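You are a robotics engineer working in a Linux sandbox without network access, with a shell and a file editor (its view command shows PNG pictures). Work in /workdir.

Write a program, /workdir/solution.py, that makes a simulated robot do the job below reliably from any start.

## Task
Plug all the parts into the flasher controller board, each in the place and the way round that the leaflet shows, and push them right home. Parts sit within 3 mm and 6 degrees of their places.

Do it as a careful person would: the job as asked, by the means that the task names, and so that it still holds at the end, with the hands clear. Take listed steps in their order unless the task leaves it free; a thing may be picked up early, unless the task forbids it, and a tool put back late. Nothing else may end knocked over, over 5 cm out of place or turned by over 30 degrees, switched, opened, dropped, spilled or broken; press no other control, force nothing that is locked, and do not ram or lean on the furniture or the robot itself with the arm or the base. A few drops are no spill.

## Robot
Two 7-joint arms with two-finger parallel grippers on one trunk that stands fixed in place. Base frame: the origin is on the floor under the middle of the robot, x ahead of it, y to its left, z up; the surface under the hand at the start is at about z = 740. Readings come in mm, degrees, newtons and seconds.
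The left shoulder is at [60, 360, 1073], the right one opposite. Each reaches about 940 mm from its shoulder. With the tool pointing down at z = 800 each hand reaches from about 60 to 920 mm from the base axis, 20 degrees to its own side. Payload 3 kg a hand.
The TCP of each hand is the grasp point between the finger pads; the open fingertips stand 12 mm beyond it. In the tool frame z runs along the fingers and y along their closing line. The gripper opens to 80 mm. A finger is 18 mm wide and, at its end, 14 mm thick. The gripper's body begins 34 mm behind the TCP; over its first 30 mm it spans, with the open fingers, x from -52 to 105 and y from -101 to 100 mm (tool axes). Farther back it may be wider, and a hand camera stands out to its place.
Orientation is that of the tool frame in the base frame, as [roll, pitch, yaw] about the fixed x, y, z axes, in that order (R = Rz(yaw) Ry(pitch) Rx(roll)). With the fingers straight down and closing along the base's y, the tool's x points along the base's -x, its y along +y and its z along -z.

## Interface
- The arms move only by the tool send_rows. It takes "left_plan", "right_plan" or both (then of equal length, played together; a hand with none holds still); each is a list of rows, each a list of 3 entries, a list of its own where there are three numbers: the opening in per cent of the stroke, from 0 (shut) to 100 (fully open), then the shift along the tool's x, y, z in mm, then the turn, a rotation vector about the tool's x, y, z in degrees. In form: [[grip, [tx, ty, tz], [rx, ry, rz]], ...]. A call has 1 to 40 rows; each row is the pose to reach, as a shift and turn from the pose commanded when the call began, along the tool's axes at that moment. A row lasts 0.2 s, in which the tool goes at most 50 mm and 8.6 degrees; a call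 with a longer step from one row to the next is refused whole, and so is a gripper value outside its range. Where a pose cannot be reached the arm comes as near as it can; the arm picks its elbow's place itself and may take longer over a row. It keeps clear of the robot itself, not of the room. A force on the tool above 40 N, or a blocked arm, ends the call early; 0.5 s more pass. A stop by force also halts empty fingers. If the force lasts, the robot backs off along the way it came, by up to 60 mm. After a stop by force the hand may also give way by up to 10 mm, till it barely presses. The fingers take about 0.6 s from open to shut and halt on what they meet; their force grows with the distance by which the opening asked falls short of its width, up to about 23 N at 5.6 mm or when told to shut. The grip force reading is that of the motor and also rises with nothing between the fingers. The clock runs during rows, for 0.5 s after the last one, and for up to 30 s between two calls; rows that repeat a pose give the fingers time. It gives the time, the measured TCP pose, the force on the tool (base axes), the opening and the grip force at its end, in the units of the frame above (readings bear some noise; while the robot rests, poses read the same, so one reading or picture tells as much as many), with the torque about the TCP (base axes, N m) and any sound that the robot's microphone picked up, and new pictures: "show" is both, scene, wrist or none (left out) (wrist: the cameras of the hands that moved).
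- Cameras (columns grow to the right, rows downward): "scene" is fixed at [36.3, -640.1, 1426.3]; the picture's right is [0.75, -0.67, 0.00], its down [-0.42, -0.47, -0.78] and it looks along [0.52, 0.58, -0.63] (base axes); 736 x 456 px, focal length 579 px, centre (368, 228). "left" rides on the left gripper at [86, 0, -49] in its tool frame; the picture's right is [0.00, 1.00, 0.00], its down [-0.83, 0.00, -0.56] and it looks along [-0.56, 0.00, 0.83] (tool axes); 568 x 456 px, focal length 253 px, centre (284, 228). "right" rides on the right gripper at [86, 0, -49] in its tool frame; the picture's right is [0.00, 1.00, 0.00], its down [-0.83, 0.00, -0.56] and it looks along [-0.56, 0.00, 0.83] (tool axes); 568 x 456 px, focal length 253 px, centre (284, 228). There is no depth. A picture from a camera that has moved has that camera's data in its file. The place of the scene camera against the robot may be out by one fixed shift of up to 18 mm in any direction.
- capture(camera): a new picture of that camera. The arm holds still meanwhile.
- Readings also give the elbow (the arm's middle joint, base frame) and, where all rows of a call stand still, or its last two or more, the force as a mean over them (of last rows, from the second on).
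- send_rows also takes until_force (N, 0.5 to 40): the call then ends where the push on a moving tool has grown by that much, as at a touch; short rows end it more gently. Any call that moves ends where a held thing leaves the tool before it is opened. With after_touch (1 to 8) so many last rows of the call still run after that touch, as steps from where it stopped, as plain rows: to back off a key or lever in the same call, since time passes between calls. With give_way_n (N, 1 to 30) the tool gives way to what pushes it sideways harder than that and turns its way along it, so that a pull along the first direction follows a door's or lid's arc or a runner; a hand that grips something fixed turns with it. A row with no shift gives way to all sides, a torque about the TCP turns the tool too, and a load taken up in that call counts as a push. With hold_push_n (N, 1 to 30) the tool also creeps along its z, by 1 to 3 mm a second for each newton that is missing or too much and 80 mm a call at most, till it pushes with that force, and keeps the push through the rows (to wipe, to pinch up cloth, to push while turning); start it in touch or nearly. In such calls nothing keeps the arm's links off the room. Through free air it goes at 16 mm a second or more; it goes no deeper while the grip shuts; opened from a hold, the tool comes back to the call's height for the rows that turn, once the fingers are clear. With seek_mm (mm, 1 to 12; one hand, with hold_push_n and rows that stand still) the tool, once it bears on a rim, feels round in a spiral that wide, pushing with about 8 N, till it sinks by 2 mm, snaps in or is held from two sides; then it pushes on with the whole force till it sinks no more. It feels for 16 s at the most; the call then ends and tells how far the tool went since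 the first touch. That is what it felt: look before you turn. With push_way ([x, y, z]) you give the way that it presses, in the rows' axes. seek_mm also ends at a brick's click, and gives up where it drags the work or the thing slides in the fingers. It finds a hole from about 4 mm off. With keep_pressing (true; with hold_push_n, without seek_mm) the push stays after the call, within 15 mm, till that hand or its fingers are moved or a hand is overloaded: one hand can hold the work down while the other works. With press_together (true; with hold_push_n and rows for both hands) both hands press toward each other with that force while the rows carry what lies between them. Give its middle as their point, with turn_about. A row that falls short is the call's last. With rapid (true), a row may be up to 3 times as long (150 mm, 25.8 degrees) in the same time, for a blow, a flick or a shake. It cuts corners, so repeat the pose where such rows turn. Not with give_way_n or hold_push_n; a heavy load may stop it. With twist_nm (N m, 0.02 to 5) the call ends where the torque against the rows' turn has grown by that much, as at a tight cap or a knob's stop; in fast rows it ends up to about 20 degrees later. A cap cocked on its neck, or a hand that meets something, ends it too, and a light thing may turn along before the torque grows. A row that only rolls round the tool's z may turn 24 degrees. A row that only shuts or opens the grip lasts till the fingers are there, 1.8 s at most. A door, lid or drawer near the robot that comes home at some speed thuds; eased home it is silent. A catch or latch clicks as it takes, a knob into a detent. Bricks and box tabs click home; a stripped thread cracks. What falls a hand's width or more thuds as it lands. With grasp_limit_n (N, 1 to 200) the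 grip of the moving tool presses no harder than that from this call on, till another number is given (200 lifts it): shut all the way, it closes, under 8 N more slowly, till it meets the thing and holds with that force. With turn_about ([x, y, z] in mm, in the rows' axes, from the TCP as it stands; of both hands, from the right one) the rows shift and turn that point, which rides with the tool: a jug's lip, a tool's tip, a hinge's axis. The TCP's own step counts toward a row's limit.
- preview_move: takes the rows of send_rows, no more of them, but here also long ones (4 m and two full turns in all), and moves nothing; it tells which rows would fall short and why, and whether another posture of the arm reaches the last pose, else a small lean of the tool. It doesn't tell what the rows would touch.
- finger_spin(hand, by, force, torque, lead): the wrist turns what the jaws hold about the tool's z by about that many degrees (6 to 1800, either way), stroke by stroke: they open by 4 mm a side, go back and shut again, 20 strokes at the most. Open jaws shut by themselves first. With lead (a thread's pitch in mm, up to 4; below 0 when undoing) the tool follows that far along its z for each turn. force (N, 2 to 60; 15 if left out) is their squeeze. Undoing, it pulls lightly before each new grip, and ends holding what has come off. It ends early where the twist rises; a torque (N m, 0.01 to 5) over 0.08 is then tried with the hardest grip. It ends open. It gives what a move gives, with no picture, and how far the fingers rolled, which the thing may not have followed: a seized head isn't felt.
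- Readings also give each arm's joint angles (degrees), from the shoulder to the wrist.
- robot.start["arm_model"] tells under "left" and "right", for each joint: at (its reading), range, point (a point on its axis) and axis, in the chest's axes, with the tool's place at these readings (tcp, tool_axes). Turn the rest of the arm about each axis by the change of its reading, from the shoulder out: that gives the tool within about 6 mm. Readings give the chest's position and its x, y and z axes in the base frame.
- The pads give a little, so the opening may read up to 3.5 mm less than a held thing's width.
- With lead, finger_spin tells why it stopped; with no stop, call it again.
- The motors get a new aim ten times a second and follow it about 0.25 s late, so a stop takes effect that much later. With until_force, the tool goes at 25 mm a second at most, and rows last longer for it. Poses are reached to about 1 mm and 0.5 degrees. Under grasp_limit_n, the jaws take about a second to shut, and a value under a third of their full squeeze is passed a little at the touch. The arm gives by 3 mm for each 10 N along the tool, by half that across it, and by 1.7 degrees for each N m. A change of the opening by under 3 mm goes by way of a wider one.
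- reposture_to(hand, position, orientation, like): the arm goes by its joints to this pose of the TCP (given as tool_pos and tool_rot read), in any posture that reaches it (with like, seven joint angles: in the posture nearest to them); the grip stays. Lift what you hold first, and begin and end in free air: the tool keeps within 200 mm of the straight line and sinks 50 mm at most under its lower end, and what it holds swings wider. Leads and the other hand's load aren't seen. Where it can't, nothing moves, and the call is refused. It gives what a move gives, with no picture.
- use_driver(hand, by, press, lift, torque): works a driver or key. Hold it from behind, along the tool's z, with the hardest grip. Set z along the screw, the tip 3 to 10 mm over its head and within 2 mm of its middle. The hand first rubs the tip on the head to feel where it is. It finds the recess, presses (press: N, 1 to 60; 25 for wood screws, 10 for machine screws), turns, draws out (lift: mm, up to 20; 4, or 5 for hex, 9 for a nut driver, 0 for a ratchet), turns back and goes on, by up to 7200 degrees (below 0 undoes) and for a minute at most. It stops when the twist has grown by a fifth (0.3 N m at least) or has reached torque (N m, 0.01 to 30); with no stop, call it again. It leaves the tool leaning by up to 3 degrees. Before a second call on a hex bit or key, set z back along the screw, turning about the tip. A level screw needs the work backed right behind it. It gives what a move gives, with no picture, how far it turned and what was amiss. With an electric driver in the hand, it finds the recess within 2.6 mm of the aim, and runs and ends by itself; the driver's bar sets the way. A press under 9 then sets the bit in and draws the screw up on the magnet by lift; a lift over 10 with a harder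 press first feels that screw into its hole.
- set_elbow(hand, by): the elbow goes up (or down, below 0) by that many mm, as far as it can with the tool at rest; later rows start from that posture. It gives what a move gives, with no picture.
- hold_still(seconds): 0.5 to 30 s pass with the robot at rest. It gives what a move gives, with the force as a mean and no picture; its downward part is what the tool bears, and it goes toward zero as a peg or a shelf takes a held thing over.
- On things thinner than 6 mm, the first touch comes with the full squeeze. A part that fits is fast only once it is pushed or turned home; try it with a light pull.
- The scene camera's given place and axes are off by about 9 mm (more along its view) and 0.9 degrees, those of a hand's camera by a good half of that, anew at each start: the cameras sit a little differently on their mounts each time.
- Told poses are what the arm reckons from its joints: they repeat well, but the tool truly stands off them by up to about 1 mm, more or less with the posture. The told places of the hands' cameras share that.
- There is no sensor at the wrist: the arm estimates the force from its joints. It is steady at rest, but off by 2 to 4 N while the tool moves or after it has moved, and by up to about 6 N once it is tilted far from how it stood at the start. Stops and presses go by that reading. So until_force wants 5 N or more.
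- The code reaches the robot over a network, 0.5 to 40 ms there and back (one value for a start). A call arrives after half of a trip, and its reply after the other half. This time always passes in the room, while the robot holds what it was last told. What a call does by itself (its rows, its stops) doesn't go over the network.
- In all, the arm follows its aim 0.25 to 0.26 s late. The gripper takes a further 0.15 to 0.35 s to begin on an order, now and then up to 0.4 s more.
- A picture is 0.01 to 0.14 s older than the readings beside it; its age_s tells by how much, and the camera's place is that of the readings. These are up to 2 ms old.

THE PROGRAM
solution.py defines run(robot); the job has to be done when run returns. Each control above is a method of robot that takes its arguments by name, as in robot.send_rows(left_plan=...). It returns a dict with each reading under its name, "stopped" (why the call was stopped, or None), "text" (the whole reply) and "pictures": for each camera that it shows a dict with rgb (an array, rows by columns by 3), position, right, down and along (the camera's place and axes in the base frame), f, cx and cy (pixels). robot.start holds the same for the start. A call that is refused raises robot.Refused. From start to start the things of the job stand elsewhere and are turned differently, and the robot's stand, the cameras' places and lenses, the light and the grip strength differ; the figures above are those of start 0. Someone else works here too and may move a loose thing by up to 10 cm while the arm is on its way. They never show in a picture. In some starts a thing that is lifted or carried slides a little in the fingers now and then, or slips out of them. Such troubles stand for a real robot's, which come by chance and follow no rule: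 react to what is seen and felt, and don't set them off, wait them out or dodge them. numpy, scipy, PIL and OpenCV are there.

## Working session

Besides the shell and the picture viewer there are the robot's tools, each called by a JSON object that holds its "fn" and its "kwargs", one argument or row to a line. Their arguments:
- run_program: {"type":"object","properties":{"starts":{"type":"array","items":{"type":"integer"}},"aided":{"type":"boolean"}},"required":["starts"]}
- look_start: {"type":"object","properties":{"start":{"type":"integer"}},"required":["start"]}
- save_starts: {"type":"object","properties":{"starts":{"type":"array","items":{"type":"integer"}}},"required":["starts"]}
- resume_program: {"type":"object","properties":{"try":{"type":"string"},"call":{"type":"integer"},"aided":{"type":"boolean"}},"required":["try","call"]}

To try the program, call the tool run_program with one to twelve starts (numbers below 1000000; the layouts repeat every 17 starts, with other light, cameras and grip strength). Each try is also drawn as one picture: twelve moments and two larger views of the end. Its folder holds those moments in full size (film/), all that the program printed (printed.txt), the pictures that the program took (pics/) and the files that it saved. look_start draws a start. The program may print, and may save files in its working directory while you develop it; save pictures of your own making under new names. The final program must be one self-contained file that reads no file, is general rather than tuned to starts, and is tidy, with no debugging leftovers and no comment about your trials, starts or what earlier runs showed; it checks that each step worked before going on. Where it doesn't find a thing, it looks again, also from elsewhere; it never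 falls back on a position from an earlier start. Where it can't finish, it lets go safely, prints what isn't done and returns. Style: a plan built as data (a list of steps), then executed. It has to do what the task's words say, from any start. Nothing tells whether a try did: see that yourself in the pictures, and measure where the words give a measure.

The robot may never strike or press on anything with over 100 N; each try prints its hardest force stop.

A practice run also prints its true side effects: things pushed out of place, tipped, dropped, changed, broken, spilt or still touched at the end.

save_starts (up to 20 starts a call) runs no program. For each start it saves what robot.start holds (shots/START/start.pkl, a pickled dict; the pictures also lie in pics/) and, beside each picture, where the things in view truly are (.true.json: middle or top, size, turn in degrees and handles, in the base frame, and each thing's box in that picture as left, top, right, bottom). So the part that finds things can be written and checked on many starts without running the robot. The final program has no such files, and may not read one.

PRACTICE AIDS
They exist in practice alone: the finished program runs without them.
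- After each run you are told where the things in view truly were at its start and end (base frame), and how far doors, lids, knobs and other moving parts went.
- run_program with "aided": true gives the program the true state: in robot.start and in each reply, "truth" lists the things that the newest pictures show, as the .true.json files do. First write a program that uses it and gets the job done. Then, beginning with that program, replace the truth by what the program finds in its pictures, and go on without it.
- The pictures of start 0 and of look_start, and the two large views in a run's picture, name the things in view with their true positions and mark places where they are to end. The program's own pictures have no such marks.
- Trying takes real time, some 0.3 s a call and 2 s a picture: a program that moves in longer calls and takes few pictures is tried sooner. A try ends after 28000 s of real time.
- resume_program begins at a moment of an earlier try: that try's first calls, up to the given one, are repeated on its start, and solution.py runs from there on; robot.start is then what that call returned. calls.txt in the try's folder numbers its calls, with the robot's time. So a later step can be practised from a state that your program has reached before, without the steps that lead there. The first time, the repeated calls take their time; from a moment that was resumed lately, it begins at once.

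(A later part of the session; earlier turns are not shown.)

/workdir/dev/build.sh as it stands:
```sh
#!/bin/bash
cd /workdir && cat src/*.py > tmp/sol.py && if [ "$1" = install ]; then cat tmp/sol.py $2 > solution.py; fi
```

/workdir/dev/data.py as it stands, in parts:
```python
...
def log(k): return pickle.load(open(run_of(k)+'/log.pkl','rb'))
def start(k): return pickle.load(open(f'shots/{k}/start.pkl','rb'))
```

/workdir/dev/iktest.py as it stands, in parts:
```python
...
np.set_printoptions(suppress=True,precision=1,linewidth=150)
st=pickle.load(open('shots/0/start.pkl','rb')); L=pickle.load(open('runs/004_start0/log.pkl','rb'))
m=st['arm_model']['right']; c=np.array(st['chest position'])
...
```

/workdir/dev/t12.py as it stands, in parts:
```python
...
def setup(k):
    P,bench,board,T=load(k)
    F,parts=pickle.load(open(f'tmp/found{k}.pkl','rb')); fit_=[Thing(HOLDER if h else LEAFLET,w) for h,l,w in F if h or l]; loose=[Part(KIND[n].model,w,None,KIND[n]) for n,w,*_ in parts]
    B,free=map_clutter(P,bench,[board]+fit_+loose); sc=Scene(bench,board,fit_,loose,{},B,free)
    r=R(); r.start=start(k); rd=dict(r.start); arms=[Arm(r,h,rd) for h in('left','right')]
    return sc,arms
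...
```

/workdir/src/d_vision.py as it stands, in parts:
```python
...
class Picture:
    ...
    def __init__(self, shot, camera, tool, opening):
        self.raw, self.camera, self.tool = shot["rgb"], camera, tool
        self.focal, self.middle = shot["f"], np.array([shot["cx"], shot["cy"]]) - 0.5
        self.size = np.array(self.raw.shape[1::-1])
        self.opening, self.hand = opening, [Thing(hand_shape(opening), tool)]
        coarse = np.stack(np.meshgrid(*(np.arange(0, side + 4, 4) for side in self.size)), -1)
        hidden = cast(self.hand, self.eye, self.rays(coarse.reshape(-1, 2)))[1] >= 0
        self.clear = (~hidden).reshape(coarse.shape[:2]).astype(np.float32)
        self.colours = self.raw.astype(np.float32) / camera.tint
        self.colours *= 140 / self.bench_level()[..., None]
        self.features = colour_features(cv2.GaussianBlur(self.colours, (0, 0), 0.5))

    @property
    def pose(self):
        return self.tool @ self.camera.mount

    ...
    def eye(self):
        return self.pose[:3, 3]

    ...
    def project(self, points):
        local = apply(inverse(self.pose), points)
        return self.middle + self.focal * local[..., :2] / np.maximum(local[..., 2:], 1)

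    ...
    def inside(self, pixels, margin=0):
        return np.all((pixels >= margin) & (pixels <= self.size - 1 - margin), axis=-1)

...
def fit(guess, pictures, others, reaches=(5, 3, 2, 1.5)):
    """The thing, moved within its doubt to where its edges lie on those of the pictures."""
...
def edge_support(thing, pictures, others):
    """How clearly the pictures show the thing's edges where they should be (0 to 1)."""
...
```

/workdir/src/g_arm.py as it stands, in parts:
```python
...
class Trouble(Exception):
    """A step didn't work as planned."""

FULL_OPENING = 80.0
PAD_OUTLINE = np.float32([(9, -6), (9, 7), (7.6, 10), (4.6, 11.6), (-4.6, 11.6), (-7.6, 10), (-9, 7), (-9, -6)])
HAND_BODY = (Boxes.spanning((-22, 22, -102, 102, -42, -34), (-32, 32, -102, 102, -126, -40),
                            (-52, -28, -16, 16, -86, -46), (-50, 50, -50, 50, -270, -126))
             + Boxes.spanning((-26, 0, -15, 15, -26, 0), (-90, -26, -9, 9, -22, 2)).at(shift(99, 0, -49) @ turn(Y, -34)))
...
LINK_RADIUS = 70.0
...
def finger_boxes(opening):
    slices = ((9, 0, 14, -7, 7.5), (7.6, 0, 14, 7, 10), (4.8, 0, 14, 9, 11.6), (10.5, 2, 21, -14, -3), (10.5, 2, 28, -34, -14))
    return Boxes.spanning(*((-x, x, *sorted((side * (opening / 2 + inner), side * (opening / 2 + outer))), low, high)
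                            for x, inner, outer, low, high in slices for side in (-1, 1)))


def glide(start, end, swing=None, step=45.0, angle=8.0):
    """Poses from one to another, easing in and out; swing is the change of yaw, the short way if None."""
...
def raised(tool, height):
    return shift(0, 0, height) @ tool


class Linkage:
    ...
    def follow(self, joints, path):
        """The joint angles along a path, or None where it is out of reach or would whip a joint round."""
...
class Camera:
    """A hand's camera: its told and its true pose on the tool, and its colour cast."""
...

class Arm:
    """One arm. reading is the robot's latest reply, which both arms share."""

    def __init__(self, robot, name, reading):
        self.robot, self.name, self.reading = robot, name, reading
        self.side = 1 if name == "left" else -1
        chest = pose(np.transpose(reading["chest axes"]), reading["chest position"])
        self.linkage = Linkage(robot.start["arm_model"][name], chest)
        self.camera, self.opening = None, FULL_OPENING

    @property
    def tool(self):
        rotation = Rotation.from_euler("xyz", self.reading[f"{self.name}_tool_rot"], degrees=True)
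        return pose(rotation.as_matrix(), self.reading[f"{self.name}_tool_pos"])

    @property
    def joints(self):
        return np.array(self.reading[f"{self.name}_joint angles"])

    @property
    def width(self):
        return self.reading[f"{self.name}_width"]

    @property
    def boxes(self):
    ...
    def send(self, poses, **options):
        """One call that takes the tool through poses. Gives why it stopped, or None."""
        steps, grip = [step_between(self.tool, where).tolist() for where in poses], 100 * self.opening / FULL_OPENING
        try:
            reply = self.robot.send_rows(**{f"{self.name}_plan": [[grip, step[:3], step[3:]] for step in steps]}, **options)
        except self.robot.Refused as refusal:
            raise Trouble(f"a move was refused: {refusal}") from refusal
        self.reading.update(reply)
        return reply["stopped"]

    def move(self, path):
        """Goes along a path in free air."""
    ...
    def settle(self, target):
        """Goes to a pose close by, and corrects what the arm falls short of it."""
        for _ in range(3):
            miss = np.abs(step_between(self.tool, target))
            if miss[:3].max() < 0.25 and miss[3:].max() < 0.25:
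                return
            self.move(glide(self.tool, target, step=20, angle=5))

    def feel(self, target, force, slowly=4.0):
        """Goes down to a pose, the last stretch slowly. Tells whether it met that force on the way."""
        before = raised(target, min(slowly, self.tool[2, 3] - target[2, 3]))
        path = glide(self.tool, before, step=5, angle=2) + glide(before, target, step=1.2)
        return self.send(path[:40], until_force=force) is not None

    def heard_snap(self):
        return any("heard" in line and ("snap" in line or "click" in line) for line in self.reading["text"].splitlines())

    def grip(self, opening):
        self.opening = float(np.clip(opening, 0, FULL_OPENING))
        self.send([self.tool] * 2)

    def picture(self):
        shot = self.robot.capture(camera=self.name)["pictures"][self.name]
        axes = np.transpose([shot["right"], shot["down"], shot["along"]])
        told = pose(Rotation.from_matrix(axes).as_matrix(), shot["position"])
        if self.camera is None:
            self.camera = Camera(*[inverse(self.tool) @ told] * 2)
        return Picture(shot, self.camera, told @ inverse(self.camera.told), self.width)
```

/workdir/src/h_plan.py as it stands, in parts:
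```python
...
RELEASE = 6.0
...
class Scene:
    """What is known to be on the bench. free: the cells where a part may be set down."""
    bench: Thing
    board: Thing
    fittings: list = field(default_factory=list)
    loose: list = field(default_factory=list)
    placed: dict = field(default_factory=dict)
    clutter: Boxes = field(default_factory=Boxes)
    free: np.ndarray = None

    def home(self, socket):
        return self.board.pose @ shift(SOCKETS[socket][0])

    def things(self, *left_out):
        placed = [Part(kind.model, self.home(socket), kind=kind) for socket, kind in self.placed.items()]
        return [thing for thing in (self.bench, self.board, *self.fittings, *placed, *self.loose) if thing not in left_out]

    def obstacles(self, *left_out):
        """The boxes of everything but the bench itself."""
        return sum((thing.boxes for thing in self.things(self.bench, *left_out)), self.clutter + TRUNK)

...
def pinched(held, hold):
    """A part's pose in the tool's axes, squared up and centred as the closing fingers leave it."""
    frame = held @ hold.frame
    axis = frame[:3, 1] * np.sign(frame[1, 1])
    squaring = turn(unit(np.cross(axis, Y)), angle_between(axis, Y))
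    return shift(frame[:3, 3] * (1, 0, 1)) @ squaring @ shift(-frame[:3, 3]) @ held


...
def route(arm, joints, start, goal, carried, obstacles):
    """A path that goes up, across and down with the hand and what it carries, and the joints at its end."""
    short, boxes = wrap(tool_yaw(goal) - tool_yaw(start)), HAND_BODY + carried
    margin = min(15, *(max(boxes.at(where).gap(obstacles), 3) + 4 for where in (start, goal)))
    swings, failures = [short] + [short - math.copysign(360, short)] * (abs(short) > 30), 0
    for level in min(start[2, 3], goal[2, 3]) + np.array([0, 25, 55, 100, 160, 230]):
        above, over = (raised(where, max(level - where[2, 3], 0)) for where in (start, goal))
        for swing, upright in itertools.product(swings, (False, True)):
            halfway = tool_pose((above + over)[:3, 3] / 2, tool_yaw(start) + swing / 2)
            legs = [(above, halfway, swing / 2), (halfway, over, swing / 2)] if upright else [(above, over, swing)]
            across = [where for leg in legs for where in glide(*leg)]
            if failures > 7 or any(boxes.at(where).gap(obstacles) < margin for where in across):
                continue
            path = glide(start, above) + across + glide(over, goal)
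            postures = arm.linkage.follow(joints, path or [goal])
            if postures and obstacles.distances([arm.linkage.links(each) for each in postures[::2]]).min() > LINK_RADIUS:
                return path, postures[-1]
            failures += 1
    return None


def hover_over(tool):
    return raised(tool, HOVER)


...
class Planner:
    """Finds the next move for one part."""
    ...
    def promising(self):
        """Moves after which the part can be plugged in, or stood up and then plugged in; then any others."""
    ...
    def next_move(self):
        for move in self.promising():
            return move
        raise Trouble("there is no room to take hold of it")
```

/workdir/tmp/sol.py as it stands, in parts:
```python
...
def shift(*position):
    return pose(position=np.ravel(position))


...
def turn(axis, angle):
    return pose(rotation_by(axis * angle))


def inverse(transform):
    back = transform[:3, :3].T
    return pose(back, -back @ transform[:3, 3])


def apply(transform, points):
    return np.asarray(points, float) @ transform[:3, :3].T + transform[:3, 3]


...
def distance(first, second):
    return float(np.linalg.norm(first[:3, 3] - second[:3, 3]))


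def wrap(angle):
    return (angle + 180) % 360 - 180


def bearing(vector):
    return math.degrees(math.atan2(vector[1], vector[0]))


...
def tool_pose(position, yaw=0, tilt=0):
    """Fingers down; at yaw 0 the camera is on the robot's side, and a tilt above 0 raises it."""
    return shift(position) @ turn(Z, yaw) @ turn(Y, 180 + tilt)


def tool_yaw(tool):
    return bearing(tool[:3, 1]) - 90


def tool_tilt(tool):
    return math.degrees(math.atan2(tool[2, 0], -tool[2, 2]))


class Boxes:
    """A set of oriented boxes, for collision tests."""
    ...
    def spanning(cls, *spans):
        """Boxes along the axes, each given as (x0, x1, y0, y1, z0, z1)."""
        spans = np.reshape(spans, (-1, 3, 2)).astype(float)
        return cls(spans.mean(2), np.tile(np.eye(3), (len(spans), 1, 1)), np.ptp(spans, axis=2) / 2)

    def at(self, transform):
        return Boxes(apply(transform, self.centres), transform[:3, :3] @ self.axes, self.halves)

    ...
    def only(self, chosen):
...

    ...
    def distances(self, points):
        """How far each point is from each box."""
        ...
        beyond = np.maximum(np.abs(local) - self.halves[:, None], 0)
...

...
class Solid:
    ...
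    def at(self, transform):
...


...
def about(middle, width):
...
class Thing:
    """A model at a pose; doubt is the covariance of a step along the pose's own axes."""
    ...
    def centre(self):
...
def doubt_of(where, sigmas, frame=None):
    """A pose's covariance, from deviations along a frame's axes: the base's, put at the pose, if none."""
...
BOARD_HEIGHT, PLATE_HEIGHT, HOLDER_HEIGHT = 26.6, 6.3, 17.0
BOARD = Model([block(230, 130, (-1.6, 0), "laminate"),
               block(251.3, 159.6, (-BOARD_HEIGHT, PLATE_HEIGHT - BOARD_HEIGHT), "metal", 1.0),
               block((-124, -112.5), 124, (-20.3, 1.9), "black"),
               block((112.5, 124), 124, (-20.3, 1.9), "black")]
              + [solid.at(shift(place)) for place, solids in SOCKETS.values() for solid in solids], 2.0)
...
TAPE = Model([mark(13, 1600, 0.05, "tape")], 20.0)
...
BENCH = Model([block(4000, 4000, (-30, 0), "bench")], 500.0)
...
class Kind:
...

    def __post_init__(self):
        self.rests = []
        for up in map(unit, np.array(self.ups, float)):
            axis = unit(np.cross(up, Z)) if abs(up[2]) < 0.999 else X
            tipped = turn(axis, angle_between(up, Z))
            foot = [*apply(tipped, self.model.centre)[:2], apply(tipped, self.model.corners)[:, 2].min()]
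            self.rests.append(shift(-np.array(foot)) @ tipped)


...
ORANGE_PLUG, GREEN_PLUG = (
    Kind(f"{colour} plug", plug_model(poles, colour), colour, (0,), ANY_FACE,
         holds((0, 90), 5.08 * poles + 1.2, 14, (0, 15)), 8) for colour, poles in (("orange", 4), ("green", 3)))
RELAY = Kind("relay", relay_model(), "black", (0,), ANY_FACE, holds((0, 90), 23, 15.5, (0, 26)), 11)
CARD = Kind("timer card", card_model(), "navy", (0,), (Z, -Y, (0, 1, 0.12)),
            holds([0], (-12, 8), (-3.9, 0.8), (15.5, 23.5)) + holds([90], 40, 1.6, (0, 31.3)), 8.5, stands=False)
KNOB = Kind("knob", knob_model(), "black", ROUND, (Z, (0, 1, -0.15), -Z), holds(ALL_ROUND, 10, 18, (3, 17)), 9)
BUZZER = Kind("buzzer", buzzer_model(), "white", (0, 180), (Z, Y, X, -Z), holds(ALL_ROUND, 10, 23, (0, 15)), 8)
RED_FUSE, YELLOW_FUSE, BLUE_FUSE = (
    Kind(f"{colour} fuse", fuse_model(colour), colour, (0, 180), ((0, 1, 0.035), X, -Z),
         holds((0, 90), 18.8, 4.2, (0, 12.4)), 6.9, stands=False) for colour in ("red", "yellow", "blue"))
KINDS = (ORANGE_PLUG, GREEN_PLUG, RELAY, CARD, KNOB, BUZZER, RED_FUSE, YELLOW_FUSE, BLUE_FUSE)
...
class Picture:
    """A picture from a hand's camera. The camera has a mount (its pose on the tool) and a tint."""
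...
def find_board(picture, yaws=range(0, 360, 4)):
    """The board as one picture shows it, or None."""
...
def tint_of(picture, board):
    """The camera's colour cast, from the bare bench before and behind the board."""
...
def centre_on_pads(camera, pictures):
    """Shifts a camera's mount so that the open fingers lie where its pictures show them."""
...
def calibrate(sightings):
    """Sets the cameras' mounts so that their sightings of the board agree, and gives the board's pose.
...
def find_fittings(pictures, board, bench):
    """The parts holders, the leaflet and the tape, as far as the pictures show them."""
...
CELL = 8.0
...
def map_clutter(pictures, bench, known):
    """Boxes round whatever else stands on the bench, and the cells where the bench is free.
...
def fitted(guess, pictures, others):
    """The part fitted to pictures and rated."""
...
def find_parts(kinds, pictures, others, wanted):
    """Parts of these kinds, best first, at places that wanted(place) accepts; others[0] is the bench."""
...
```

```bash
cd /workdir; python3 - <<'E'
import re
p='src/d_vision.py'; s=open(p).read()
s=s.replace("""        self.clear = (~hidden).reshape(coarse.shape[:2]).astype(np.float32)
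        self.colours = self.raw.astype(np.float32) / camera.tint
""","""        self.clear = (~hidden).reshape(coarse.shape[:2]).astype(np.float32)
        self.develop()

    def develop(self):
        \"\"\"Takes out the camera's tint and the unevenness of the light.\"\"\"
        self.colours = self.raw.astype(np.float32) / self.camera.tint
""")
open(p,'w').write(s)
p='src/h_plan.py'; s=open(p).read()
s=s.replace("""            path = glide(start, above) + across + glide(over, goal)
            postures = arm.linkage.follow(joints, path or [goal])
""","""            path = [where for leg in (glide(start, above), across, glide(over, goal)) for where in leg + leg[-1:]]
            postures = arm.linkage.follow(joints, path or [goal])
""")
s=s.replace("""    short, boxes = wrap(tool_yaw(goal) - tool_yaw(start)), HAND_BODY + carried
""","""    short, boxes = wrap(tool_yaw(goal) - tool_yaw(start)), HAND_BODY + carried
    obstacles += arm.keep_out
""")
open(p,'w').write(s)
p='src/g_arm.py'; s=open(p).read()
s=s.replace("""        self.camera, self.opening = None, FULL_OPENING
""","""        self.camera, self.opening = None, FULL_OPENING
        self.parking = tool_pose((400, 560 * self.side, 1050))
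        self.keep_out = Boxes.spanning((150, 520, *about(-560 * self.side, 260), 1020, 1700))
""")
s=s.replace("""    @property
    def boxes(self):
        links = self.linkage.links(self.joints)
        balls = Boxes(links, [np.eye(3)] * len(links), np.full(links.shape, LINK_RADIUS))
        return (HAND_BODY + finger_boxes(FULL_OPENING)).at(self.tool) + balls

""","")
s=s.replace("""    def heard_snap(self):
        return any("heard" in line and ("snap" in line or "click" in line) for line in self.reading["text"].splitlines())

""","")
s=s.replace("""        self.reading.update(reply)
        return reply["stopped"]
""","""        self.reading.update(reply)
        self.sounds += str(reply.get("heard", ""))
        return reply["stopped"]
""")
s=s.replace("""        self.camera, self.opening = None, FULL_OPENING
""","""        self.camera, self.opening, self.sounds = None, FULL_OPENING, ""
""")
open(p,'w').write(s)
E
cat > src/i_look.py <<'E'


# ----------------------------------------------------------------------------------------------
# Looking over the bench
# ----------------------------------------------------------------------------------------------

# A camera's places about the board's middle, for the left arm: ahead, to the left, height, yaw and tilt.
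VIEWPOINTS = ((-110, 290, 280, 0, 34), (0, 290, 270, 0, 12), (0, 140, 270, 0, 12), (-110, 130, 280, 0, 34),
              (-110, -10, 240, 0, 25), (-60, 110, 200, -60, 10))
WORK_AREA = (420, 270)
SURE = 0.5


def camera_at(position, yaw, tilt):
    """The tool's pose that puts its camera at a place."""
    return shift(position - apply(tool_pose((0, 0, 0), yaw, tilt), CAMERA_PLACE)) @ tool_pose((0, 0, 0), yaw, tilt)


def loosened(thing, sigmas):
    """The thing as a guess, with deviations along the base's axes about its middle."""
    return replace(thing, doubt=doubt_of(thing.pose, sigmas, shift(thing.centre)))


class Workplace:
    """The two arms, of which one works while the other is parked, and what they have seen."""

    def __init__(self, robot):
        reading = dict(robot.start)
        self.arms = [Arm(robot, name, reading) for name in ("left", "right")]
        self.scene = None

    def park(self, arm):
        if distance(arm.tool, arm.parking) > 20:
            self.go(arm, arm.parking)

    def go(self, arm, goal, carried=Boxes(), left_out=None):
        """Takes a hand to a pose through free air."""
        found = route(arm, arm.joints, arm.tool, goal, carried + finger_boxes(round(max(arm.opening, arm.width))),
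                      self.scene.obstacles(left_out))
        if not found:
            raise Trouble(f"the {arm.name} arm has no way there")
        arm.move(found[0])

    def switch_to(self, arm):
        self.park(self.arms[self.arms[0] is arm])

    def pictures_from(self, arm, tools):
        """Pictures from those of the poses that the hand can get to."""
        self.switch_to(arm)
        for tool in tools:
            try:
                self.go(arm, tool)
            except Trouble:
                continue
            yield arm.picture()

    def first_look(self):
        """Finds the board from high up, and gives the pictures."""
        for ahead, aside, height, tilt in ((520, 260, 1200, 25), (400, 200, 1150, 10), (560, 200, 1150, 34)):
            pictures = []
            for arm in self.arms:
                arm.move(glide(arm.tool, camera_at((ahead, aside * arm.side, height), 0, tilt)))
                pictures.append(arm.picture())
            boards = [board for board in map(find_board, pictures) if board]
            if boards:
                self.scene = Scene(boards[0])
                for picture in pictures:
                    picture.camera.tint = tint_of(picture, boards[0])
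                    picture.develop()
                self.scene.fittings = find_fittings(pictures, self.scene.board, self.scene.bench)
                return pictures
        raise Trouble("the board is nowhere to be seen")

    def tour(self):
        """Pictures of the whole work area."""
        middle, pictures = self.scene.board.pose[:3, 3] - BOARD_HEIGHT * Z, []
        for arm in self.arms:
            pictures += self.pictures_from(arm, [camera_at(middle + (ahead, aside * arm.side, height), yaw * arm.side, tilt)
                                                 for ahead, aside, height, yaw, tilt in VIEWPOINTS])
        return pictures

    def survey(self):
        """Calibrates the cameras and finds what is on the bench."""
        pictures = self.first_look() + self.tour()
        yaws = bearing(self.scene.board.pose[:3, 0]) + np.arange(-4, 5, 2)
        sightings = [(picture, inverse(picture.pose) @ board.pose, board.doubt) for picture in pictures
                     if self.scene.board_shows_in(picture) for board in [find_board(picture, yaws)] if board]
        calibrate(sightings)
        for arm in self.arms:
            centre_on_pads(arm.camera, pictures)
        self.scene = Scene(Thing(BOARD, calibrate(sightings)))
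        self.take_stock(pictures, KINDS)

    def take_stock(self, pictures, kinds):
        scene = self.scene
        scene.loose, scene.fittings = [], find_fittings(pictures, scene.board, scene.bench)
        parts = find_parts(kinds, pictures, scene.things(), self.in_work_area)
        scene.loose = [part for part in parts if part.merit > SURE]
        solid = [thing for thing in scene.things(scene.bench) if thing.model is not TAPE]
        scene.clutter, scene.free = map_clutter(pictures, scene.bench, solid)

    def in_work_area(self, place):
        return np.all(np.abs(apply(inverse(self.scene.board.pose), place)[:2]) < WORK_AREA)

    def note(self, part, instead_of=None):
        """Enters a part in the scene."""
        scene = self.scene
        scene.loose = [other for other in scene.loose if other is not instead_of] + [part]
        scene.clutter = scene.clutter.only(scene.clutter.distances(part.centre)[0] > part.model.radius + CELL)
        return part

    def forget(self, part):
        self.scene.loose = [other for other in self.scene.loose if other is not part]

    def look_for(self, kind, pictures):
        """Enters the parts of a kind that the pictures show and the scene lacks, and gives them."""
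        found = find_parts([kind], pictures, self.scene.things(), self.in_work_area)
        return [self.note(part) for part in found if part.merit > SURE]

    def search(self, kind, near):
        """Looks for a part from close by, place after place, beginning near a point."""
        level, pictures = self.scene.bench.pose[2, 3], []
        places = apply(self.scene.board.pose, list(itertools.product((-330, -110, 110, 330), (-180, 0, 160), [0])))
        for place in [near, *sorted(places, key=lambda place: np.linalg.norm(place - near))]:
            arm = self.arms[place[1] < 0]
            tool = camera_at((max(place[0] - 50, 300), place[1], level + 215), 0, 20)
            pictures += self.pictures_from(arm, [tool])
            if self.look_for(kind, pictures[-3:]):
                return
        raise Trouble("it is nowhere to be seen")

    def board_in(self, picture, others=()):
        """The board's pose as it lies before this hand."""
        board, around = self.scene.board, [*self.scene.things(self.scene.board), *others]
        found = fit(loosened(board, (2, 2, 2, 0.3, 0.3, 0.5)), [picture], around, (7, 4, 2, 1.5))
        if edge_support(found, [picture], around) < 0.25:
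            raise Trouble("the board isn't where it was")
        return found.pose

    def seen_again(self, part, pictures):
        """The part as new pictures show it, or None if they don't show it there."""
        others = self.scene.things(part)
        found = fitted(loosened(part, (2.5, 2.5, 0.5, 1, 1, 4)), pictures, others)
        return found if found.merit > SURE else None
E
cat > src/j_job.py <<'E'


# ----------------------------------------------------------------------------------------------
# The job
# ----------------------------------------------------------------------------------------------

@dataclass(frozen=True)
class Step:
    kind: Kind
    socket: str


PLAN = [
    Step(ORANGE_PLUG, "12 V IN"), Step(GREEN_PLUG, "LAMP 1"), Step(GREEN_PLUG, "LAMP 2"), Step(GREEN_PLUG, "LAMP 3"),
    Step(CARD, "TIMER"), Step(RELAY, "RELAY 1"), Step(RELAY, "RELAY 2"), Step(RELAY, "RELAY 3"),
    Step(KNOB, "RATE"), Step(BUZZER, "BUZZER"),
    Step(BLUE_FUSE, "FUSE 3"), Step(YELLOW_FUSE, "FUSE 2"), Step(RED_FUSE, "FUSE 1"),
]

TOUCH, PUSH = 6.0, 22.0


@dataclass(eq=False)
class Load:
    """A part in a hand. Its pose is in the tool's axes; origin is where it was taken from."""
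    arm: Arm
    part: Part
    width: float
    origin: np.ndarray

    @property
    def in_room(self):
        return self.part.at(self.arm.tool @ self.part.pose)

    def tool_for(self, goal):
        return goal @ inverse(self.part.pose)


class Job(Workplace):
    def __init__(self, robot):
        super().__init__(robot)
        self.load = None

    def choose(self, step):
        """A part for a step, and its next move."""
        home = self.scene.home(step.socket)
        if not any(part.kind is step.kind for part in self.scene.loose):
            self.search(step.kind, home[:3, 3])
        for part in sorted(self.scene.loose, key=lambda part: distance(part.pose, home)):
            move = Planner(self.scene, self.arms, part, step.socket).next_move() if part.kind is step.kind else None
            if move:
                return part, move
        raise Trouble("there is no room to take hold of it")

    def take(self, part, move):
        arm, grasp = move.arm, move.grasp
        self.switch_to(arm)
        arm.opening = grasp.opening
        self.go(arm, hover_over(grasp.pick), left_out=part)
        picture = arm.picture()
        seen = self.seen_again(part, [picture])
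        if seen is None:
            self.forget(part)
            if not self.look_for(part.kind, [picture]):
                self.search(part.kind, part.centre)
            raise Trouble("it had been moved")
        self.note(seen, instead_of=part)
        if abs(wrap(bearing((inverse(part.pose) @ seen.pose)[:3, 0]))) > 20:
            raise Trouble("it lies another way round")
        swing = bearing((seen.pose @ inverse(part.pose))[:3, 0]) * (len(part.kind.turns) < 3)
        pick = shift(*seen.centre[:2], 0) @ turn(Z, swing) @ shift(*-part.centre[:2], 0) @ grasp.pick
        top = apply(seen.pose, seen.model.corners)[:, 2].max()
        above = raised(pick, top + 4 - finger_boxes(round(grasp.opening)).at(pick).lowest)
        arm.move(glide(arm.tool, above, step=20))
        arm.settle(above)
        if finger_boxes(0).at(pick).lowest < self.scene.bench.pose[2, 3] + 1:
            if arm.feel(raised(pick, -2), 5):
                if arm.tool[2, 3] > pick[2, 3] + 2:
                    raise Trouble("the fingers met something")
                arm.move([raised(arm.tool, 0.4)])
        elif arm.feel(pick, TOUCH):
            raise Trouble("the fingers met something")
        held = inverse(arm.tool) @ seen.pose
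        arm.grip(0)
        if not grasp.width - 3.5 < arm.width < grasp.width + 2.5:
            raise Trouble(f"the fingers shut to {arm.width:.1f} mm")
        self.forget(seen)
        self.load = Load(arm, seen.at(pinched(held, grasp.hold)), arm.width, seen.pose)
        arm.move(glide(arm.tool, hover_over(arm.tool), step=20))

    def carry_to(self, goal):
        """Brings the load over a goal, finds how it sits in the fingers, and gives the picture."""
        load, arm = self.load, self.load.arm
        self.go(arm, hover_over(load.tool_for(goal)), load.part.boxes)
        return self.look_at_load()

    def look_at_load(self):
        load, arm = self.load, self.load.arm
        if arm.width < load.width - 2.5:
            self.load = None
            raise Trouble("it slipped out of the fingers")
        picture, part, others = arm.picture(), load.in_room, self.scene.things()
        about_pads = arm.tool
        firm, slid = (fit(replace(part, doubt=doubt_of(part.pose, sigmas, about_pads)), [picture], others, reaches)
                      for sigmas, reaches in (((0.5, 0.3, 0.5, 0.7, 1.5, 0.7), (4, 2, 1.5)),
                                              ((3, 0.4, 3, 1, 8, 1), (12, 8, 5, 3, 2, 1.5))))
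        supports = [edge_support(thing, [picture], others) for thing in (firm, slid)]
        load.part = load.part.at(inverse(picture.tool) @ (slid if supports[1] > supports[0] + 0.04 else firm).pose)
        return picture

    def let_go(self):
        arm, self.load = self.load.arm, None
        arm.grip(arm.width + RELEASE)
        arm.move(glide(arm.tool, hover_over(arm.tool), step=15))

    def set_down(self, goal):
        load, arm = self.load, self.load.arm
        self.carry_to(goal)
        put = load.tool_for(goal)
        arm.move(glide(arm.tool, raised(put, 6), step=20))
        if arm.feel(raised(put, -2.5), 5):
            arm.move([raised(arm.tool, 0.3)])
        part = self.note(load.in_room)
        self.let_go()

    def plug_in(self, step, goal):
        load, arm = self.load, self.load.arm
        on_board = inverse(self.scene.board.pose) @ goal
        for attempt in range(3):
            picture = self.carry_to(goal)
            put = load.tool_for(self.board_in(picture, [load.in_room]) @ on_board)
            ready = raised(put, step.kind.depth + 3)
            arm.move(glide(arm.tool, ready, step=20))
            arm.settle(ready)
            arm.sounds = ""
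            arm.feel(raised(put, -1), TOUCH + 2, slowly=20)
            if arm.tool[2, 3] > put[2, 3] + step.kind.depth - 2.5:
                arm.send([arm.tool] * 2, hold_push_n=15, seek_mm=3, push_way=(-arm.tool[2, :3]).tolist())
            if "snap" not in arm.sounds and arm.tool[2, 3] < put[2, 3] + step.kind.depth - 2.5:
                arm.feel(raised(arm.tool, -14), PUSH, slowly=20)
            if "snap" in arm.sounds or arm.tool[2, 3] < put[2, 3] + 1:
                self.let_go()
                self.scene.placed[step.socket] = step.kind
                return
            arm.move(glide(arm.tool, raised(arm.tool, 20), step=10))
        raise Trouble("it doesn't go in")

    def recover(self):
        if self.load:
            self.set_down(self.load.origin)
        for arm in self.arms:
            if arm.tool[2, 3] < self.scene.bench.pose[2, 3] + 60:
                arm.grip(arm.width + RELEASE if arm.opening == 0 else arm.opening)
                arm.move(glide(arm.tool, hover_over(arm.tool), step=15))

    def carry_out(self, step):
        for _ in range(5):
            try:
                part, move = self.choose(step)
                self.take(part, move)
                if move.plugs_in:
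                    return self.plug_in(step, move.goal)
                self.set_down(move.goal)
            except Trouble as trouble:
                print(f"{step.kind.name} for {step.socket}: {trouble}")
                self.recover()


def run(robot):
    job = Job(robot)
    job.survey()
    for step in PLAN:
        job.carry_out(step)
    for arm in job.arms:
        job.park(arm)
E
python3 - <<'E'
p='/workdir/src/h_plan.py'; s=open(p).read()
s=s.replace('''    bench: Thing
    board: Thing
    fittings''','''    board: Thing
    fittings''')
s=s.replace('''    def home(self, socket):''','''    def __post_init__(self):
        self.bench = Thing(BENCH, shift(0, 0, self.board.pose[2, 3] - BOARD_HEIGHT))

    def board_shows_in(self, picture):
        corners = apply(self.board.pose, list(itertools.product((-80, 80), (-40, 40), [0])))
        return picture.inside(picture.project(corners)).all()

    def home(self, socket):''')
s=s.replace('''        for move in self.promising():
            return move
        raise Trouble("there is no room to take hold of it")''','''        return next(self.promising(), None)''')
open(p,'w').write(s)
p='/workdir/src/g_arm.py'; s=open(p).read()
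s=s.replace('''FULL_OPENING = 80.0
''','''FULL_OPENING = 80.0
CAMERA_PLACE = (86, 0, -49)
''')
open(p,'w').write(s)
E
sed -i 's/Scene(bench,board,/Scene(board,/' dev/t1[2-6].py
cat > dev/rec.py <<'E'


# ---- DEV ONLY: recording ----
import pickle, traceback, time as _time
class _Rec:
    def __init__(s, r):
        s.r, s.start, s.Refused, s.log, s.n = r, r.start, r.Refused, [], 0
        s.log.append(('start', {}, s.strip(r.start)))
    def strip(s, reply):
        out = dict(reply)
        out['pictures'] = {c: {k: v for k, v in p.items() if k != 'rgb'} for c, p in (reply.get('pictures') or {}).items()}
        return out
    def __getattr__(s, name):
        def call(**kw):
            s.n += 1
            try: reply = getattr(s.r, name)(**kw)
            except s.Refused as e:
                s.log.append((name, kw, str(e))); raise
            s.log.append((name, kw, s.strip(reply)))
            return reply
        return call
_REC = None
_EVENTS = []
def _ev(tag, **data):
    _EVENTS.append((_REC.n if _REC else 0, tag, data))
def _wrap(cls, name, after=None):
    f = getattr(cls, name)
    def g(self, *a, **k):
        n0 = _REC.n
        r = f(self, *a, **k)
        if after: after(self, r, n0, *a, **k)
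        return r
    setattr(cls, name, g)
def _p(*a): print(f'[{_REC.n}]', *a, flush=True)
def _desc(m):
    put = m.goal @ inverse(m.grasp.held)
    return f"{m.arm.name[0]}{'>' if m.plugs_in else '~'}({tool_yaw(m.grasp.pick):.0f},{tool_tilt(m.grasp.pick):.0f}|{tool_yaw(put):.0f},{tool_tilt(put):.0f} w{m.grasp.width:.0f}+{m.grasp.opening-m.grasp.width:.0f})"
_wrap(Job, 'choose', lambda s, r, n, step: (_ev('choose', socket=step.socket, pose=r[0].pose, goal=r[1].goal), _p(step.socket, r[0].centre.round(), _desc(r[1]))))
_wrap(Job, 'take_stock', lambda s, r, n, *a: _p('stock', len(s.scene.loose), [f'{p.merit:.2f}' for p in s.scene.loose]))
_wrap(Job, 'seen_again', lambda s, r, n, part, *a: _p('  again', None if r is None else f'{(r.centre-part.centre).round(1)} merit {r.merit:.2f} lead {r.lead:.1f}'))
_wrap(Arm, 'feel', lambda s, r, n, target, force, **k: _p(f'  feel {force} met {r} dz {s.tool[2,3]-target[2,3]:.1f} F', s.reading[s.name + '_wrist_force'], s.sounds))
_run = run
def run(robot):
    global _REC
    np.set_printoptions(suppress=True, precision=2, linewidth=170)
    _REC = _Rec(robot)
    try: _run(_REC)
    except Exception: traceback.print_exc()
    finally:
        if not getattr(robot, 'replay', False): pickle.dump((_REC.log, _EVENTS), open('rec.pkl', 'wb'))
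E
cat > dev/rp.py <<'E'
# replay a recorded run offline:  python3 rp.py 008_start0 [stop_at_call]
from vt import *
import glob
class Stop(BaseException): pass
class Replay:
    replay=True
    class Refused(Exception): pass
    def __init__(s,run,stop=10**9):
        s.dir='runs/'+run; s.log,s.events=pickle.load(open(s.dir+'/rec.pkl','rb')); s.n=0; s.start=s.log[0][2]; s.stop=stop
    def shot(s,n,c): return dict(s.log[n][2]['pictures'][c],rgb=cv2.imread(f'{s.dir}/pics/{n:03d}_{c}.png')[...,::-1].copy())
    def __getattr__(s,name):
        def call(**kw):
            s.n+=1
            if s.n>s.stop or s.n>=len(s.log): raise Stop()
            nm,k,reply=s.log[s.n]
            if nm!=name: print('DIVERGED at',s.n,nm,name); raise Stop()
            if isinstance(reply,str): raise s.Refused(reply)
            return dict(reply,pictures={c:s.shot(s.n,c) for c in reply['pictures']})
        return call
if __name__=='__main__':
    exec(open('dev/rec.py').read(),sol.__dict__)
    try: sol.run(Replay(sys.argv[1],*map(int,sys.argv[2:])))
    except Stop: pass
E
dev/build.sh install dev/rec.py && python3 -c "import solution" && wc -l solution.py
```

```text
1888 solution.py
```

```bash
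cd /workdir; python3 - <<'E'
p='/workdir/src/g_arm.py'; s=open(p).read()
s=s.replace('''        self.camera, self.opening, self.sounds = None, FULL_OPENING, ""
''','''        self.camera = Camera(*[inverse(self.tool) @ told_pose(robot.start["pictures"][name])] * 2)
        self.opening, self.sounds = FULL_OPENING, ""
''')
s=s.replace('''        axes = np.transpose([shot["right"], shot["down"], shot["along"]])
        told = pose(Rotation.from_matrix(axes).as_matrix(), shot["position"])
        if self.camera is None:
            self.camera = Camera(*[inverse(self.tool) @ told] * 2)
        return Picture(shot, self.camera, told @ inverse(self.camera.told), self.width)''','''        return Picture(shot, self.camera, told_pose(shot) @ inverse(self.camera.told), self.width)''')
s=s.replace('''class Arm:
''','''def told_pose(shot):
    axes = np.transpose([shot["right"], shot["down"], shot["along"]])
    return pose(Rotation.from_matrix(axes).as_matrix(), shot["position"])


class Arm:
''')
open(p,'w').write(s)
import pickle
s=pickle.load(open('shots/0/start.pkl','rb'))
print({k:v for k,v in s['pictures']['left'].items() if k!='rgb'})
E
dev/build.sh install dev/rec.py
```

```text
{'position': array([ 509.2,  197.5, 1092.1]), 'right': array([ 1.e-04,  1.e+00, -6.e-04]), 'down': array([8.266e-01, 2.000e-04, 5.630e-01]), 'along': array([ 5.630e-01, -5.000e-04, -8.266e-01]), 'f': 252.8, 'cx': 284.0, 'cy': 228.0, 'age_s': 0.093}
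```

{"fn": "run_program", "kwargs": {
  "starts": [0,1,2],
  "aided": true
}}

```text
start 0: the program ran to its end; ended at 275 s after 156 calls; force stops 0; side effects: fc relay1 is still touched; picture: runs/008_start0/film.png
truly, at the start (base frame, mm): relay middle [655.0, 32.0, 758.0], turned -9.0 degrees; red fuse middle [629.0, 158.0, 742.0], turned -106.0 degrees; green terminal plug middle [438.0, 79.0, 751.0], turned 8.0 degrees; relay middle [650.0, 120.0, 758.0], turned -25.0 degrees; yellow fuse middle [409.0, -195.0, 742.0], turned 132.0 degrees; green terminal plug middle [660.0, -4.0, 751.0], turned -106.0 degrees; relay middle [341.0, -45.0, 758.0], turned 172.0 degrees; blue fuse middle [410.0, -74.0, 742.0], turned -133.0 degrees; green terminal plug middle [637.0, -299.0, 751.0], turned 164.0 degrees; orange terminal plug middle [417.0, -383.0, 751.0], turned 106.0 degrees; timer card middle [573.0, -306.0, 769.0], turned -87.0 degrees; buzzer middle [415.0, -147.0, 752.0], turned -47.0 degrees; black knob middle [410.0, 41.0, 749.0], turned -94.0 degrees; parts holder middle [533.0, 132.0, 748.0], turned -90.0 degrees; parts holder middle [531.0, -285.0, 748.0], turned -87.0 degrees; leaflet middle [829.0, -45.0, 873.0], turned -91.0 degrees
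truly, at the end (base frame, mm): relay middle [535.0, 10.0, 786.0], turned -90.0 degrees; red fuse middle [629.0, 158.0, 742.0], turned -106.0 degrees; green terminal plug middle [577.0, -32.0, 780.0], turned -90.0 degrees; relay middle [648.0, 122.0, 814.0], turned -25.0 degrees; yellow fuse middle [409.0, -195.0, 742.0], turned 132.0 degrees; green terminal plug middle [577.0, 10.0, 779.0], turned -91.0 degrees; relay middle [341.0, -45.0, 758.0], turned 172.0 degrees; blue fuse middle [410.0, -74.0, 742.0], turned -133.0 degrees; green terminal plug middle [577.0, -74.0, 780.0], turned -90.0 degrees; orange terminal plug middle [577.0, -168.0, 780.0], turned -90.0 degrees; timer card middle [536.0, -142.0, 789.0], turned -90.0 degrees; buzzer middle [415.0, -147.0, 752.0], turned -47.0 degrees; black knob middle [410.0, 41.0, 749.0], turned -94.0 degrees; parts holder middle [533.0, 132.0, 748.0], turned -90.0 degrees; leaflet middle [829.0, -45.0, 873.0], turned -91.0 degrees; blue lead middle [373.0, -562.0, 742.0]
 0.9] 
[86] LAMP 3 [ 637. -298.  752.] r>(-18,-0|-270,0 w14+9)
[89]   again [ 0.3 -0.1 -0.1] merit 0.92 lead 2.8
[94]   feel 6.0 met False dz -0.0 F [0.1, -0.6, 1.7] snap
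[103]   feel 8.0 met True dz 7.3 F [-0.9, -1.1, 2.1] 
[106] TIMER [ 574. -306.  769.] r>(-267,-0|-270,1 w5+9)
[108]   again [-0.5  1.   0.1] merit 0.56 lead 1.1
[113]   feel 6.0 met False dz -0.1 F [-1.6, -0.3, 1.4] snap
[121]   feel 8.0 met True dz 7.4 F [-0.3, -0.9, 1.6] 
[124] RELAY 1 [656.  33. 759.] l>(-9,-0|-90,-0 w16+9)
[127]   again [ 0.2 -0.3 -0.4] merit 1.01 lead 3.1
[132]   feel 6.0 met False dz -0.1 F [0.3, -1.5, 0.4] snap
[140]   feel 8.0 met True dz 6.1 F [0.7, -2.1, 0.4] 
[141]   feel 22.0 met False dz 8.6 F [-6.0, 2.8, 19.3] snap
relay for RELAY 1: the left arm was held up: out of reach
[143] RELAY 1 [650. 121. 759.] l>(-25,-0|-90,-0 w16+9)
[145]   again [ 0.6 -0.6 -0.3] merit 1.01 lead 3.0
[150]   feel 6.0 met False dz 0.6 F [-0.3, -0.9, -0.7] snap
relay for RELAY 1: the left arm was held up: out of reach
Traceback (most recent call last):
  File "solution.py", line 1827, in carry_out
    return self.plug_in(step, move.goal)
           ~~~~~~~~~~~~^^^^^^^^^^^^^^^^^
  File "solution.py", line 1798, in plug_in
    arm.move(glide(arm.tool, ready, step=20))
    ~~~~~~~~^^^^^^^^^^^^^^^^^^^^^^^^^^^^^^^^^
  File "solution.py", line 1216, in move
    raise Trouble(f"the {self.name} arm was held up: {stopped or 'out of reach'}")
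<run_path>.Trouble: the left arm was held up: out of reach

During handling of the above exception, another exception occurred:

Traceback (most recent call last):
  File "solution.py", line 1887, in run
    try: _run(_REC)
         ~~~~^^^^^^
  File "solution.py", line 1838, in run
    job.carry_out(step)
    ~~~~~~~~~~~~~^^^^^^
  File "solution.py", line 1831, in carry_out
    self.recover()
    ~~~~~~~~~~~~^^
  File "solution.py", line 1815, in recover
    self.set_down(self.load.origin)
    ~~~~~~~~~~~~~^^^^^^^^^^^^^^^^^^
  File "solution.py", line 1783, in set_down
    self.carry_to(goal)
    ~~~~~~~~~~~~~^^^^^^
  File "solution.py", line 1759, in carry_to
    self.go(arm, hover_over(load.tool_for(goal)), load.part.boxes)
    ~~~~~~~^^^^^^^^^^^^^^^^^^^^^^^^^^^^^^^^^^^^^^^^^^^^^^^^^^^^^^^
  File "solution.py", line 1563, in go
    arm.move(found[0])
    ~~~~~~~~^^^^^^^^^^
  File "solution.py", line 1216, in move
    raise Trouble(f"the {self.name} arm was held up: {stopped or 'out of reach'}")
<run_path>.Trouble: the left arm was held up: out of reach

start 1: the program ran to its end; ended at 188 s after 103 calls; force stops 0; side effects: fc out2 is still touched; picture: runs/008_start1/film.png
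truly, at the start (base frame, mm): relay middle [536.0, 144.0, 758.0], turned 13.0 degrees; red fuse middle [815.0, 203.0, 742.0], turned -3.0 degrees; green terminal plug middle [518.0, 274.0, 751.0], turned -13.0 degrees; relay middle [782.0, -22.0, 758.0], turned -133.0 degrees; yellow fuse middle [686.0, -141.0, 742.0], turned -167.0 degrees; green terminal plug middle [769.0, 185.0, 751.0], turned -62.0 degrees; relay middle [564.0, -295.0, 758.0], turned -110.0 degrees; blue fuse middle [838.0, 84.0, 742.0], turned -100.0 degrees; green terminal plug middle [832.0, -60.0, 751.0], turned 100.0 degrees; orange terminal plug middle [667.0, -230.0, 760.0], turned 95.0 degrees; timer card middle [709.0, -226.0, 769.0], turned -85.0 degrees; buzzer middle [489.0, 8.0, 752.0], turned 72.0 degrees; black knob middle [786.0, -193.0, 749.0], turned -72.0 degrees; parts holder middle [665.0, -207.0, 748.0], turned -85.0 degrees; yellow lead middle [623.0, -463.0, 742.0]; blue lead middle [523.0, -462.0, 742.0]
truly, at the end (base frame, mm): relay middle [536.0, 144.0, 758.0], turned 13.0 degrees; red fuse middle [815.0, 203.0, 742.0], turned -3.0 degrees; relay middle [782.0, -22.0, 758.0], turned -133.0 degrees; yellow fuse middle [686.0, -141.0, 742.0], turned -167.0 degrees; green terminal plug middle [727.0, 110.0, 779.0], turned -90.0 degrees; relay middle [564.0, -295.0, 758.0], turned -110.0 degrees; blue fuse middle [838.0, 84.0, 742.0], turned -100.0 degrees; green terminal plug middle [532.0, -65.0, 791.0], turned -90.0 degrees; orange terminal plug middle [727.0, -68.0, 779.0], turned -90.0 degrees; timer card middle [710.0, -225.0, 769.0], turned -85.0 degrees; black knob middle [786.0, -193.0, 749.0], turned -72.0 degrees; parts holder middle [667.0, -206.0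, 748.0], turned -85.0 degrees; blue plug middle [501.0, -584.0, 746.0], turned 97.0 degrees; blue plug middle [545.0, -584.0, 746.0], turned 100.0 degrees; parts holder middle [683.0, 232.0, 748.0], turned -90.0 degrees; blue lead middle [523.0, -462.0, 742.0]
'0.74', '0.74', '0.72']
[30] 12 V IN [ 668. -230.  761.] r>(-84,-0|-270,-1 w15+9)
[32]   again [ 1.2 -0.4 -0.4] merit 0.89 lead 2.7
[37]   feel 6.0 met False dz -0.6 F [-1.5, -2.7, 1.2] 
[47]   feel 8.0 met True dz 7.3 F [-1.3, 0.7, 1.8] 
[50] LAMP 1 [770. 185. 752.] l>(-62,-0|-90,0 w14+9)
[53]   again [-0.1 -1.1  0. ] merit 0.90 lead 2.7
[58]   feel 6.0 met False dz 0.8 F [-0.9, -1.2, 0.3] 
[67]   feel 8.0 met True dz 5.7 F [-0.9, -0.9, 0.5] 
[68]   feel 22.0 met False dz 8.3 F [-8.2, 4.0, 14.6] snap
green plug for LAMP 1: the left arm was held up: out of reach
[70] LAMP 1 [833. -60. 752.] r~(-169,15|0,15 w16+9)
[74]   again [ 0.5 -0.4  0. ] merit 0.93 lead 3.9
[79]   feel 6.0 met False dz 1.1 F [-2.2, -0.7, 1.8] snap
[86]   feel 5 met True dz 2.9 F [-2.1, -2.2, -0.2] snap
[89] LAMP 1 [534. -66. 752.] l>(0,-0|0,-0 w17+9)
[92]   again [-0.4 -0.1 -0.1] merit 0.88 lead 3.6
[97]   feel 6.0 met False dz 0.2 F [-1.8, -0.7, -0.7] snap
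green plug for LAMP 1: the left arm was held up: out of reach
Traceback (most recent call last):
  File "solution.py", line 1827, in carry_out
    return self.plug_in(step, move.goal)
           ~~~~~~~~~~~~^^^^^^^^^^^^^^^^^
  File "solution.py", line 1798, in plug_in
    arm.move(glide(arm.tool, ready, step=20))
    ~~~~~~~~^^^^^^^^^^^^^^^^^^^^^^^^^^^^^^^^^
  File "solution.py", line 1216, in move
    raise Trouble(f"the {self.name} arm was held up: {stopped or 'out of reach'}")
<run_path>.Trouble: the left arm was held up: out of reach

During handling of the above exception, another exception occurred:

Traceback (most recent call last):
  File "solution.py", line 1887, in run
    try: _run(_REC)
         ~~~~^^^^^^
  File "solution.py", line 1838, in run
    job.carry_out(step)
    ~~~~~~~~~~~~~^^^^^^
  File "solution.py", line 1831, in carry_out
    self.recover()
    ~~~~~~~~~~~~^^
  File "solution.py", line 1815, in recover
    self.set_down(self.load.origin)
    ~~~~~~~~~~~~~^^^^^^^^^^^^^^^^^^
  File "solution.py", line 1783, in set_down
    self.carry_to(goal)
    ~~~~~~~~~~~~~^^^^^^
  File "solution.py", line 1759, in carry_to
    self.go(arm, hover_over(load.tool_for(goal)), load.part.boxes)
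    ~~~~~~~^^^^^^^^^^^^^^^^^^^^^^^^^^^^^^^^^^^^^^^^^^^^^^^^^^^^^^^
  File "solution.py", line 1563, in go
    arm.move(found[0])
    ~~~~~~~~^^^^^^^^^^
  File "solution.py", line 1216, in move
    raise Trouble(f"the {self.name} arm was held up: {stopped or 'out of reach'}")
<run_path>.Trouble: the left arm was held up: out of reach

start 2: the program ran to its end; ended at 280 s after 166 calls; force stops 3, the hardest at 40 N; side effects: none; picture: runs/008_start2/film.png
truly, at the start (base frame, mm): relay middle [673.0, 93.0, 758.0], turned -74.0 degrees; red fuse middle [490.0, 374.0, 742.0], turned 179.0 degrees; green terminal plug middle [425.0, 281.0, 751.0], turned -39.0 degrees; relay middle [422.0, 44.0, 758.0], turned -85.0 degrees; yellow fuse middle [352.0, 8.0, 742.0], turned 38.0 degrees; green terminal plug middle [646.0, 217.0, 751.0], turned -79.0 degrees; relay middle [343.0, 137.0, 758.0], turned -111.0 degrees; blue fuse middle [649.0, 404.0, 742.0], turned 63.0 degrees; green terminal plug middle [568.0, -15.0, 751.0], turned -80.0 degrees; orange terminal plug middle [649.0, -193.0, 751.0], turned 3.0 degrees; timer card middle [575.0, -122.0, 769.0], turned -90.0 degrees; buzzer middle [643.0, 146.0, 752.0], turned -156.0 degrees; black knob middle [647.0, -28.0, 749.0], turned -58.0 degrees; parts holder middle [532.0, 316.0, 748.0], turned -87.0 degrees; parts holder middle [534.0, -99.0, 748.0], turned -90.0 degrees; yellow lead middle [473.0, -363.0, 742.0]
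truly, at the end (base frame, mm): relay middle [535.0, 210.0, 786.0], turned -90.0 degrees; red fuse middle [490.0, 374.0, 742.0], turned 179.0 degrees; green terminal plug middle [425.0, 281.0, 751.0], turned -39.0 degrees; relay middle [535.0, 168.0, 786.0], turned -90.0 degrees; yellow fuse middle [352.0, 8.0, 742.0], turned 38.0 degrees; green terminal plug middle [646.0, 217.0, 751.0], turned -79.0 degrees; relay middle [326.0, 148.0, 758.0], turned -110.0 degrees; blue fuse middle [649.0, 404.0, 742.0], turned 63.0 degrees; green terminal plug middle [568.0, -15.0, 751.0], turned -80.0 degrees; orange terminal plug middle [577.0, 32.0, 780.0], turned -91.0 degrees; timer card middle [535.0, 58.0, 789.0], turned -89.0 degrees; buzzer middle [643.0, 146.0, 752.0], turned -156.0 degrees; black knob middle [647.0, -28.0, 749.0], turned -58.0 degrees; parts holder middle [533.0, -99.0, 748.0], turned -91.0 degrees; blue lead middle [373.0, -362.0, 742.0]; blue plug middle [395.0, -484.0, 746.0], turned 100.0 degrees
nap
relay for RELAY 1: the left arm was held up: out of reach
[89] RELAY 1 [422.  44. 759.] l>(4,-0|-0,-0 w23+9)
[91]   again [ 1.1 -0.  -0.5] merit 0.85 lead 3.0
[96]   feel 6.0 met False dz -0.5 F [-1.0, 0.3, 0.8] snap
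relay for RELAY 1: the left arm was held up: stopped in row 3 (left hand): the force on the tool passed its limit at 40 N (the readings are from after the stop); the commanded pose is now the measured one
[105]   feel 5 met False dz -0.9 F [-1.8, 0.7, -1.3] snap
[107] RELAY 1 [424.  44. 755.] l>(4,-0|-0,0 w23+9)
[109]   again None
relay for RELAY 1: it had been moved
[109] RELAY 1 [343. 138. 759.] l>(-112,-0|-90,-1 w16+9)
[111]   again [ 0.  -0.5 -0.4] merit 0.96 lead 2.8
[116]   feel 6.0 met False dz 0.5 F [-1.2, 0.5, 1.1] snap
relay for RELAY 1: the left arm was held up: stopped in row 3 (left hand): the force on the tool passed its limit at 40 N (the readings are from after the stop); the commanded pose is now the measured one
[125]   feel 5 met True dz 2.9 F [0.5, -0.4, 0.8] snap
[128] RELAY 1 [344. 138. 759.] l>(-21,-0|-0,0 w23+9)
[130]   again [ 0.8  0.2 -0.6] merit 1.04 lead 3.0
[135]   feel 6.0 met False dz -0.1 F [0.1, -1.7, 0.9] snap
relay for RELAY 1: the left arm was held up: stopped in row 3 (left hand): the force on the tool passed its limit at 40 N (the readings are from after the stop); the commanded pose is now the measured one
[144]   feel 5 met False dz 0.6 F [-0.6, 1.0, 0.3] snap
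[146] RELAY 2 [404.  42. 759.] l>(3,15|-0,15 w23+9)
[148]   again [ 0.2 -0.1 -0.4] merit 1.03 lead 3.1
[153]   feel 6.0 met False dz 0.3 F [-0.9, 0.0, 0.1] snap
[159]   feel 8.0 met True dz 6.2 F [0.0, 1.4, -1.1] 
[160]   feel 22.0 met True dz 8.8 F [-0.9, 0.4, 0.7] snap
[162] RELAY 3 [344. 138. 756.] l>(-111,-0|-90,-0 w16+9)
[164]   again None
relay for RELAY 3: it had been moved
[164] RELAY 3 [ 289. -102.  759.] l>(-48,-0|-90,0 w16+9)
[166]   again None
Traceback (most recent call last):
  File "solution.py", line 1887, in run
    try: _run(_REC)
         ~~~~^^^^^^
  File "solution.py", line 1838, in run
    job.carry_out(step)
    ~~~~~~~~~~~~~^^^^^^
  File "solution.py", line 1825, in carry_out
    self.take(part, move)
    ~~~~~~~~~^^^^^^^^^^^^
  File "solution.py", line 1730, in take
    self.search(part.kind, part.centre)
    ~~~~~~~~~~~^^^^^^^^^^^^^^^^^^^^^^^^
  File "solution.py", line 1646, in search
    arm = self.arms[place[1] < 0]
          ~~~~~~~~~^^^^^^^^^^^^^^
TypeError: list indices must be integers or slices, not numpy.bool
```

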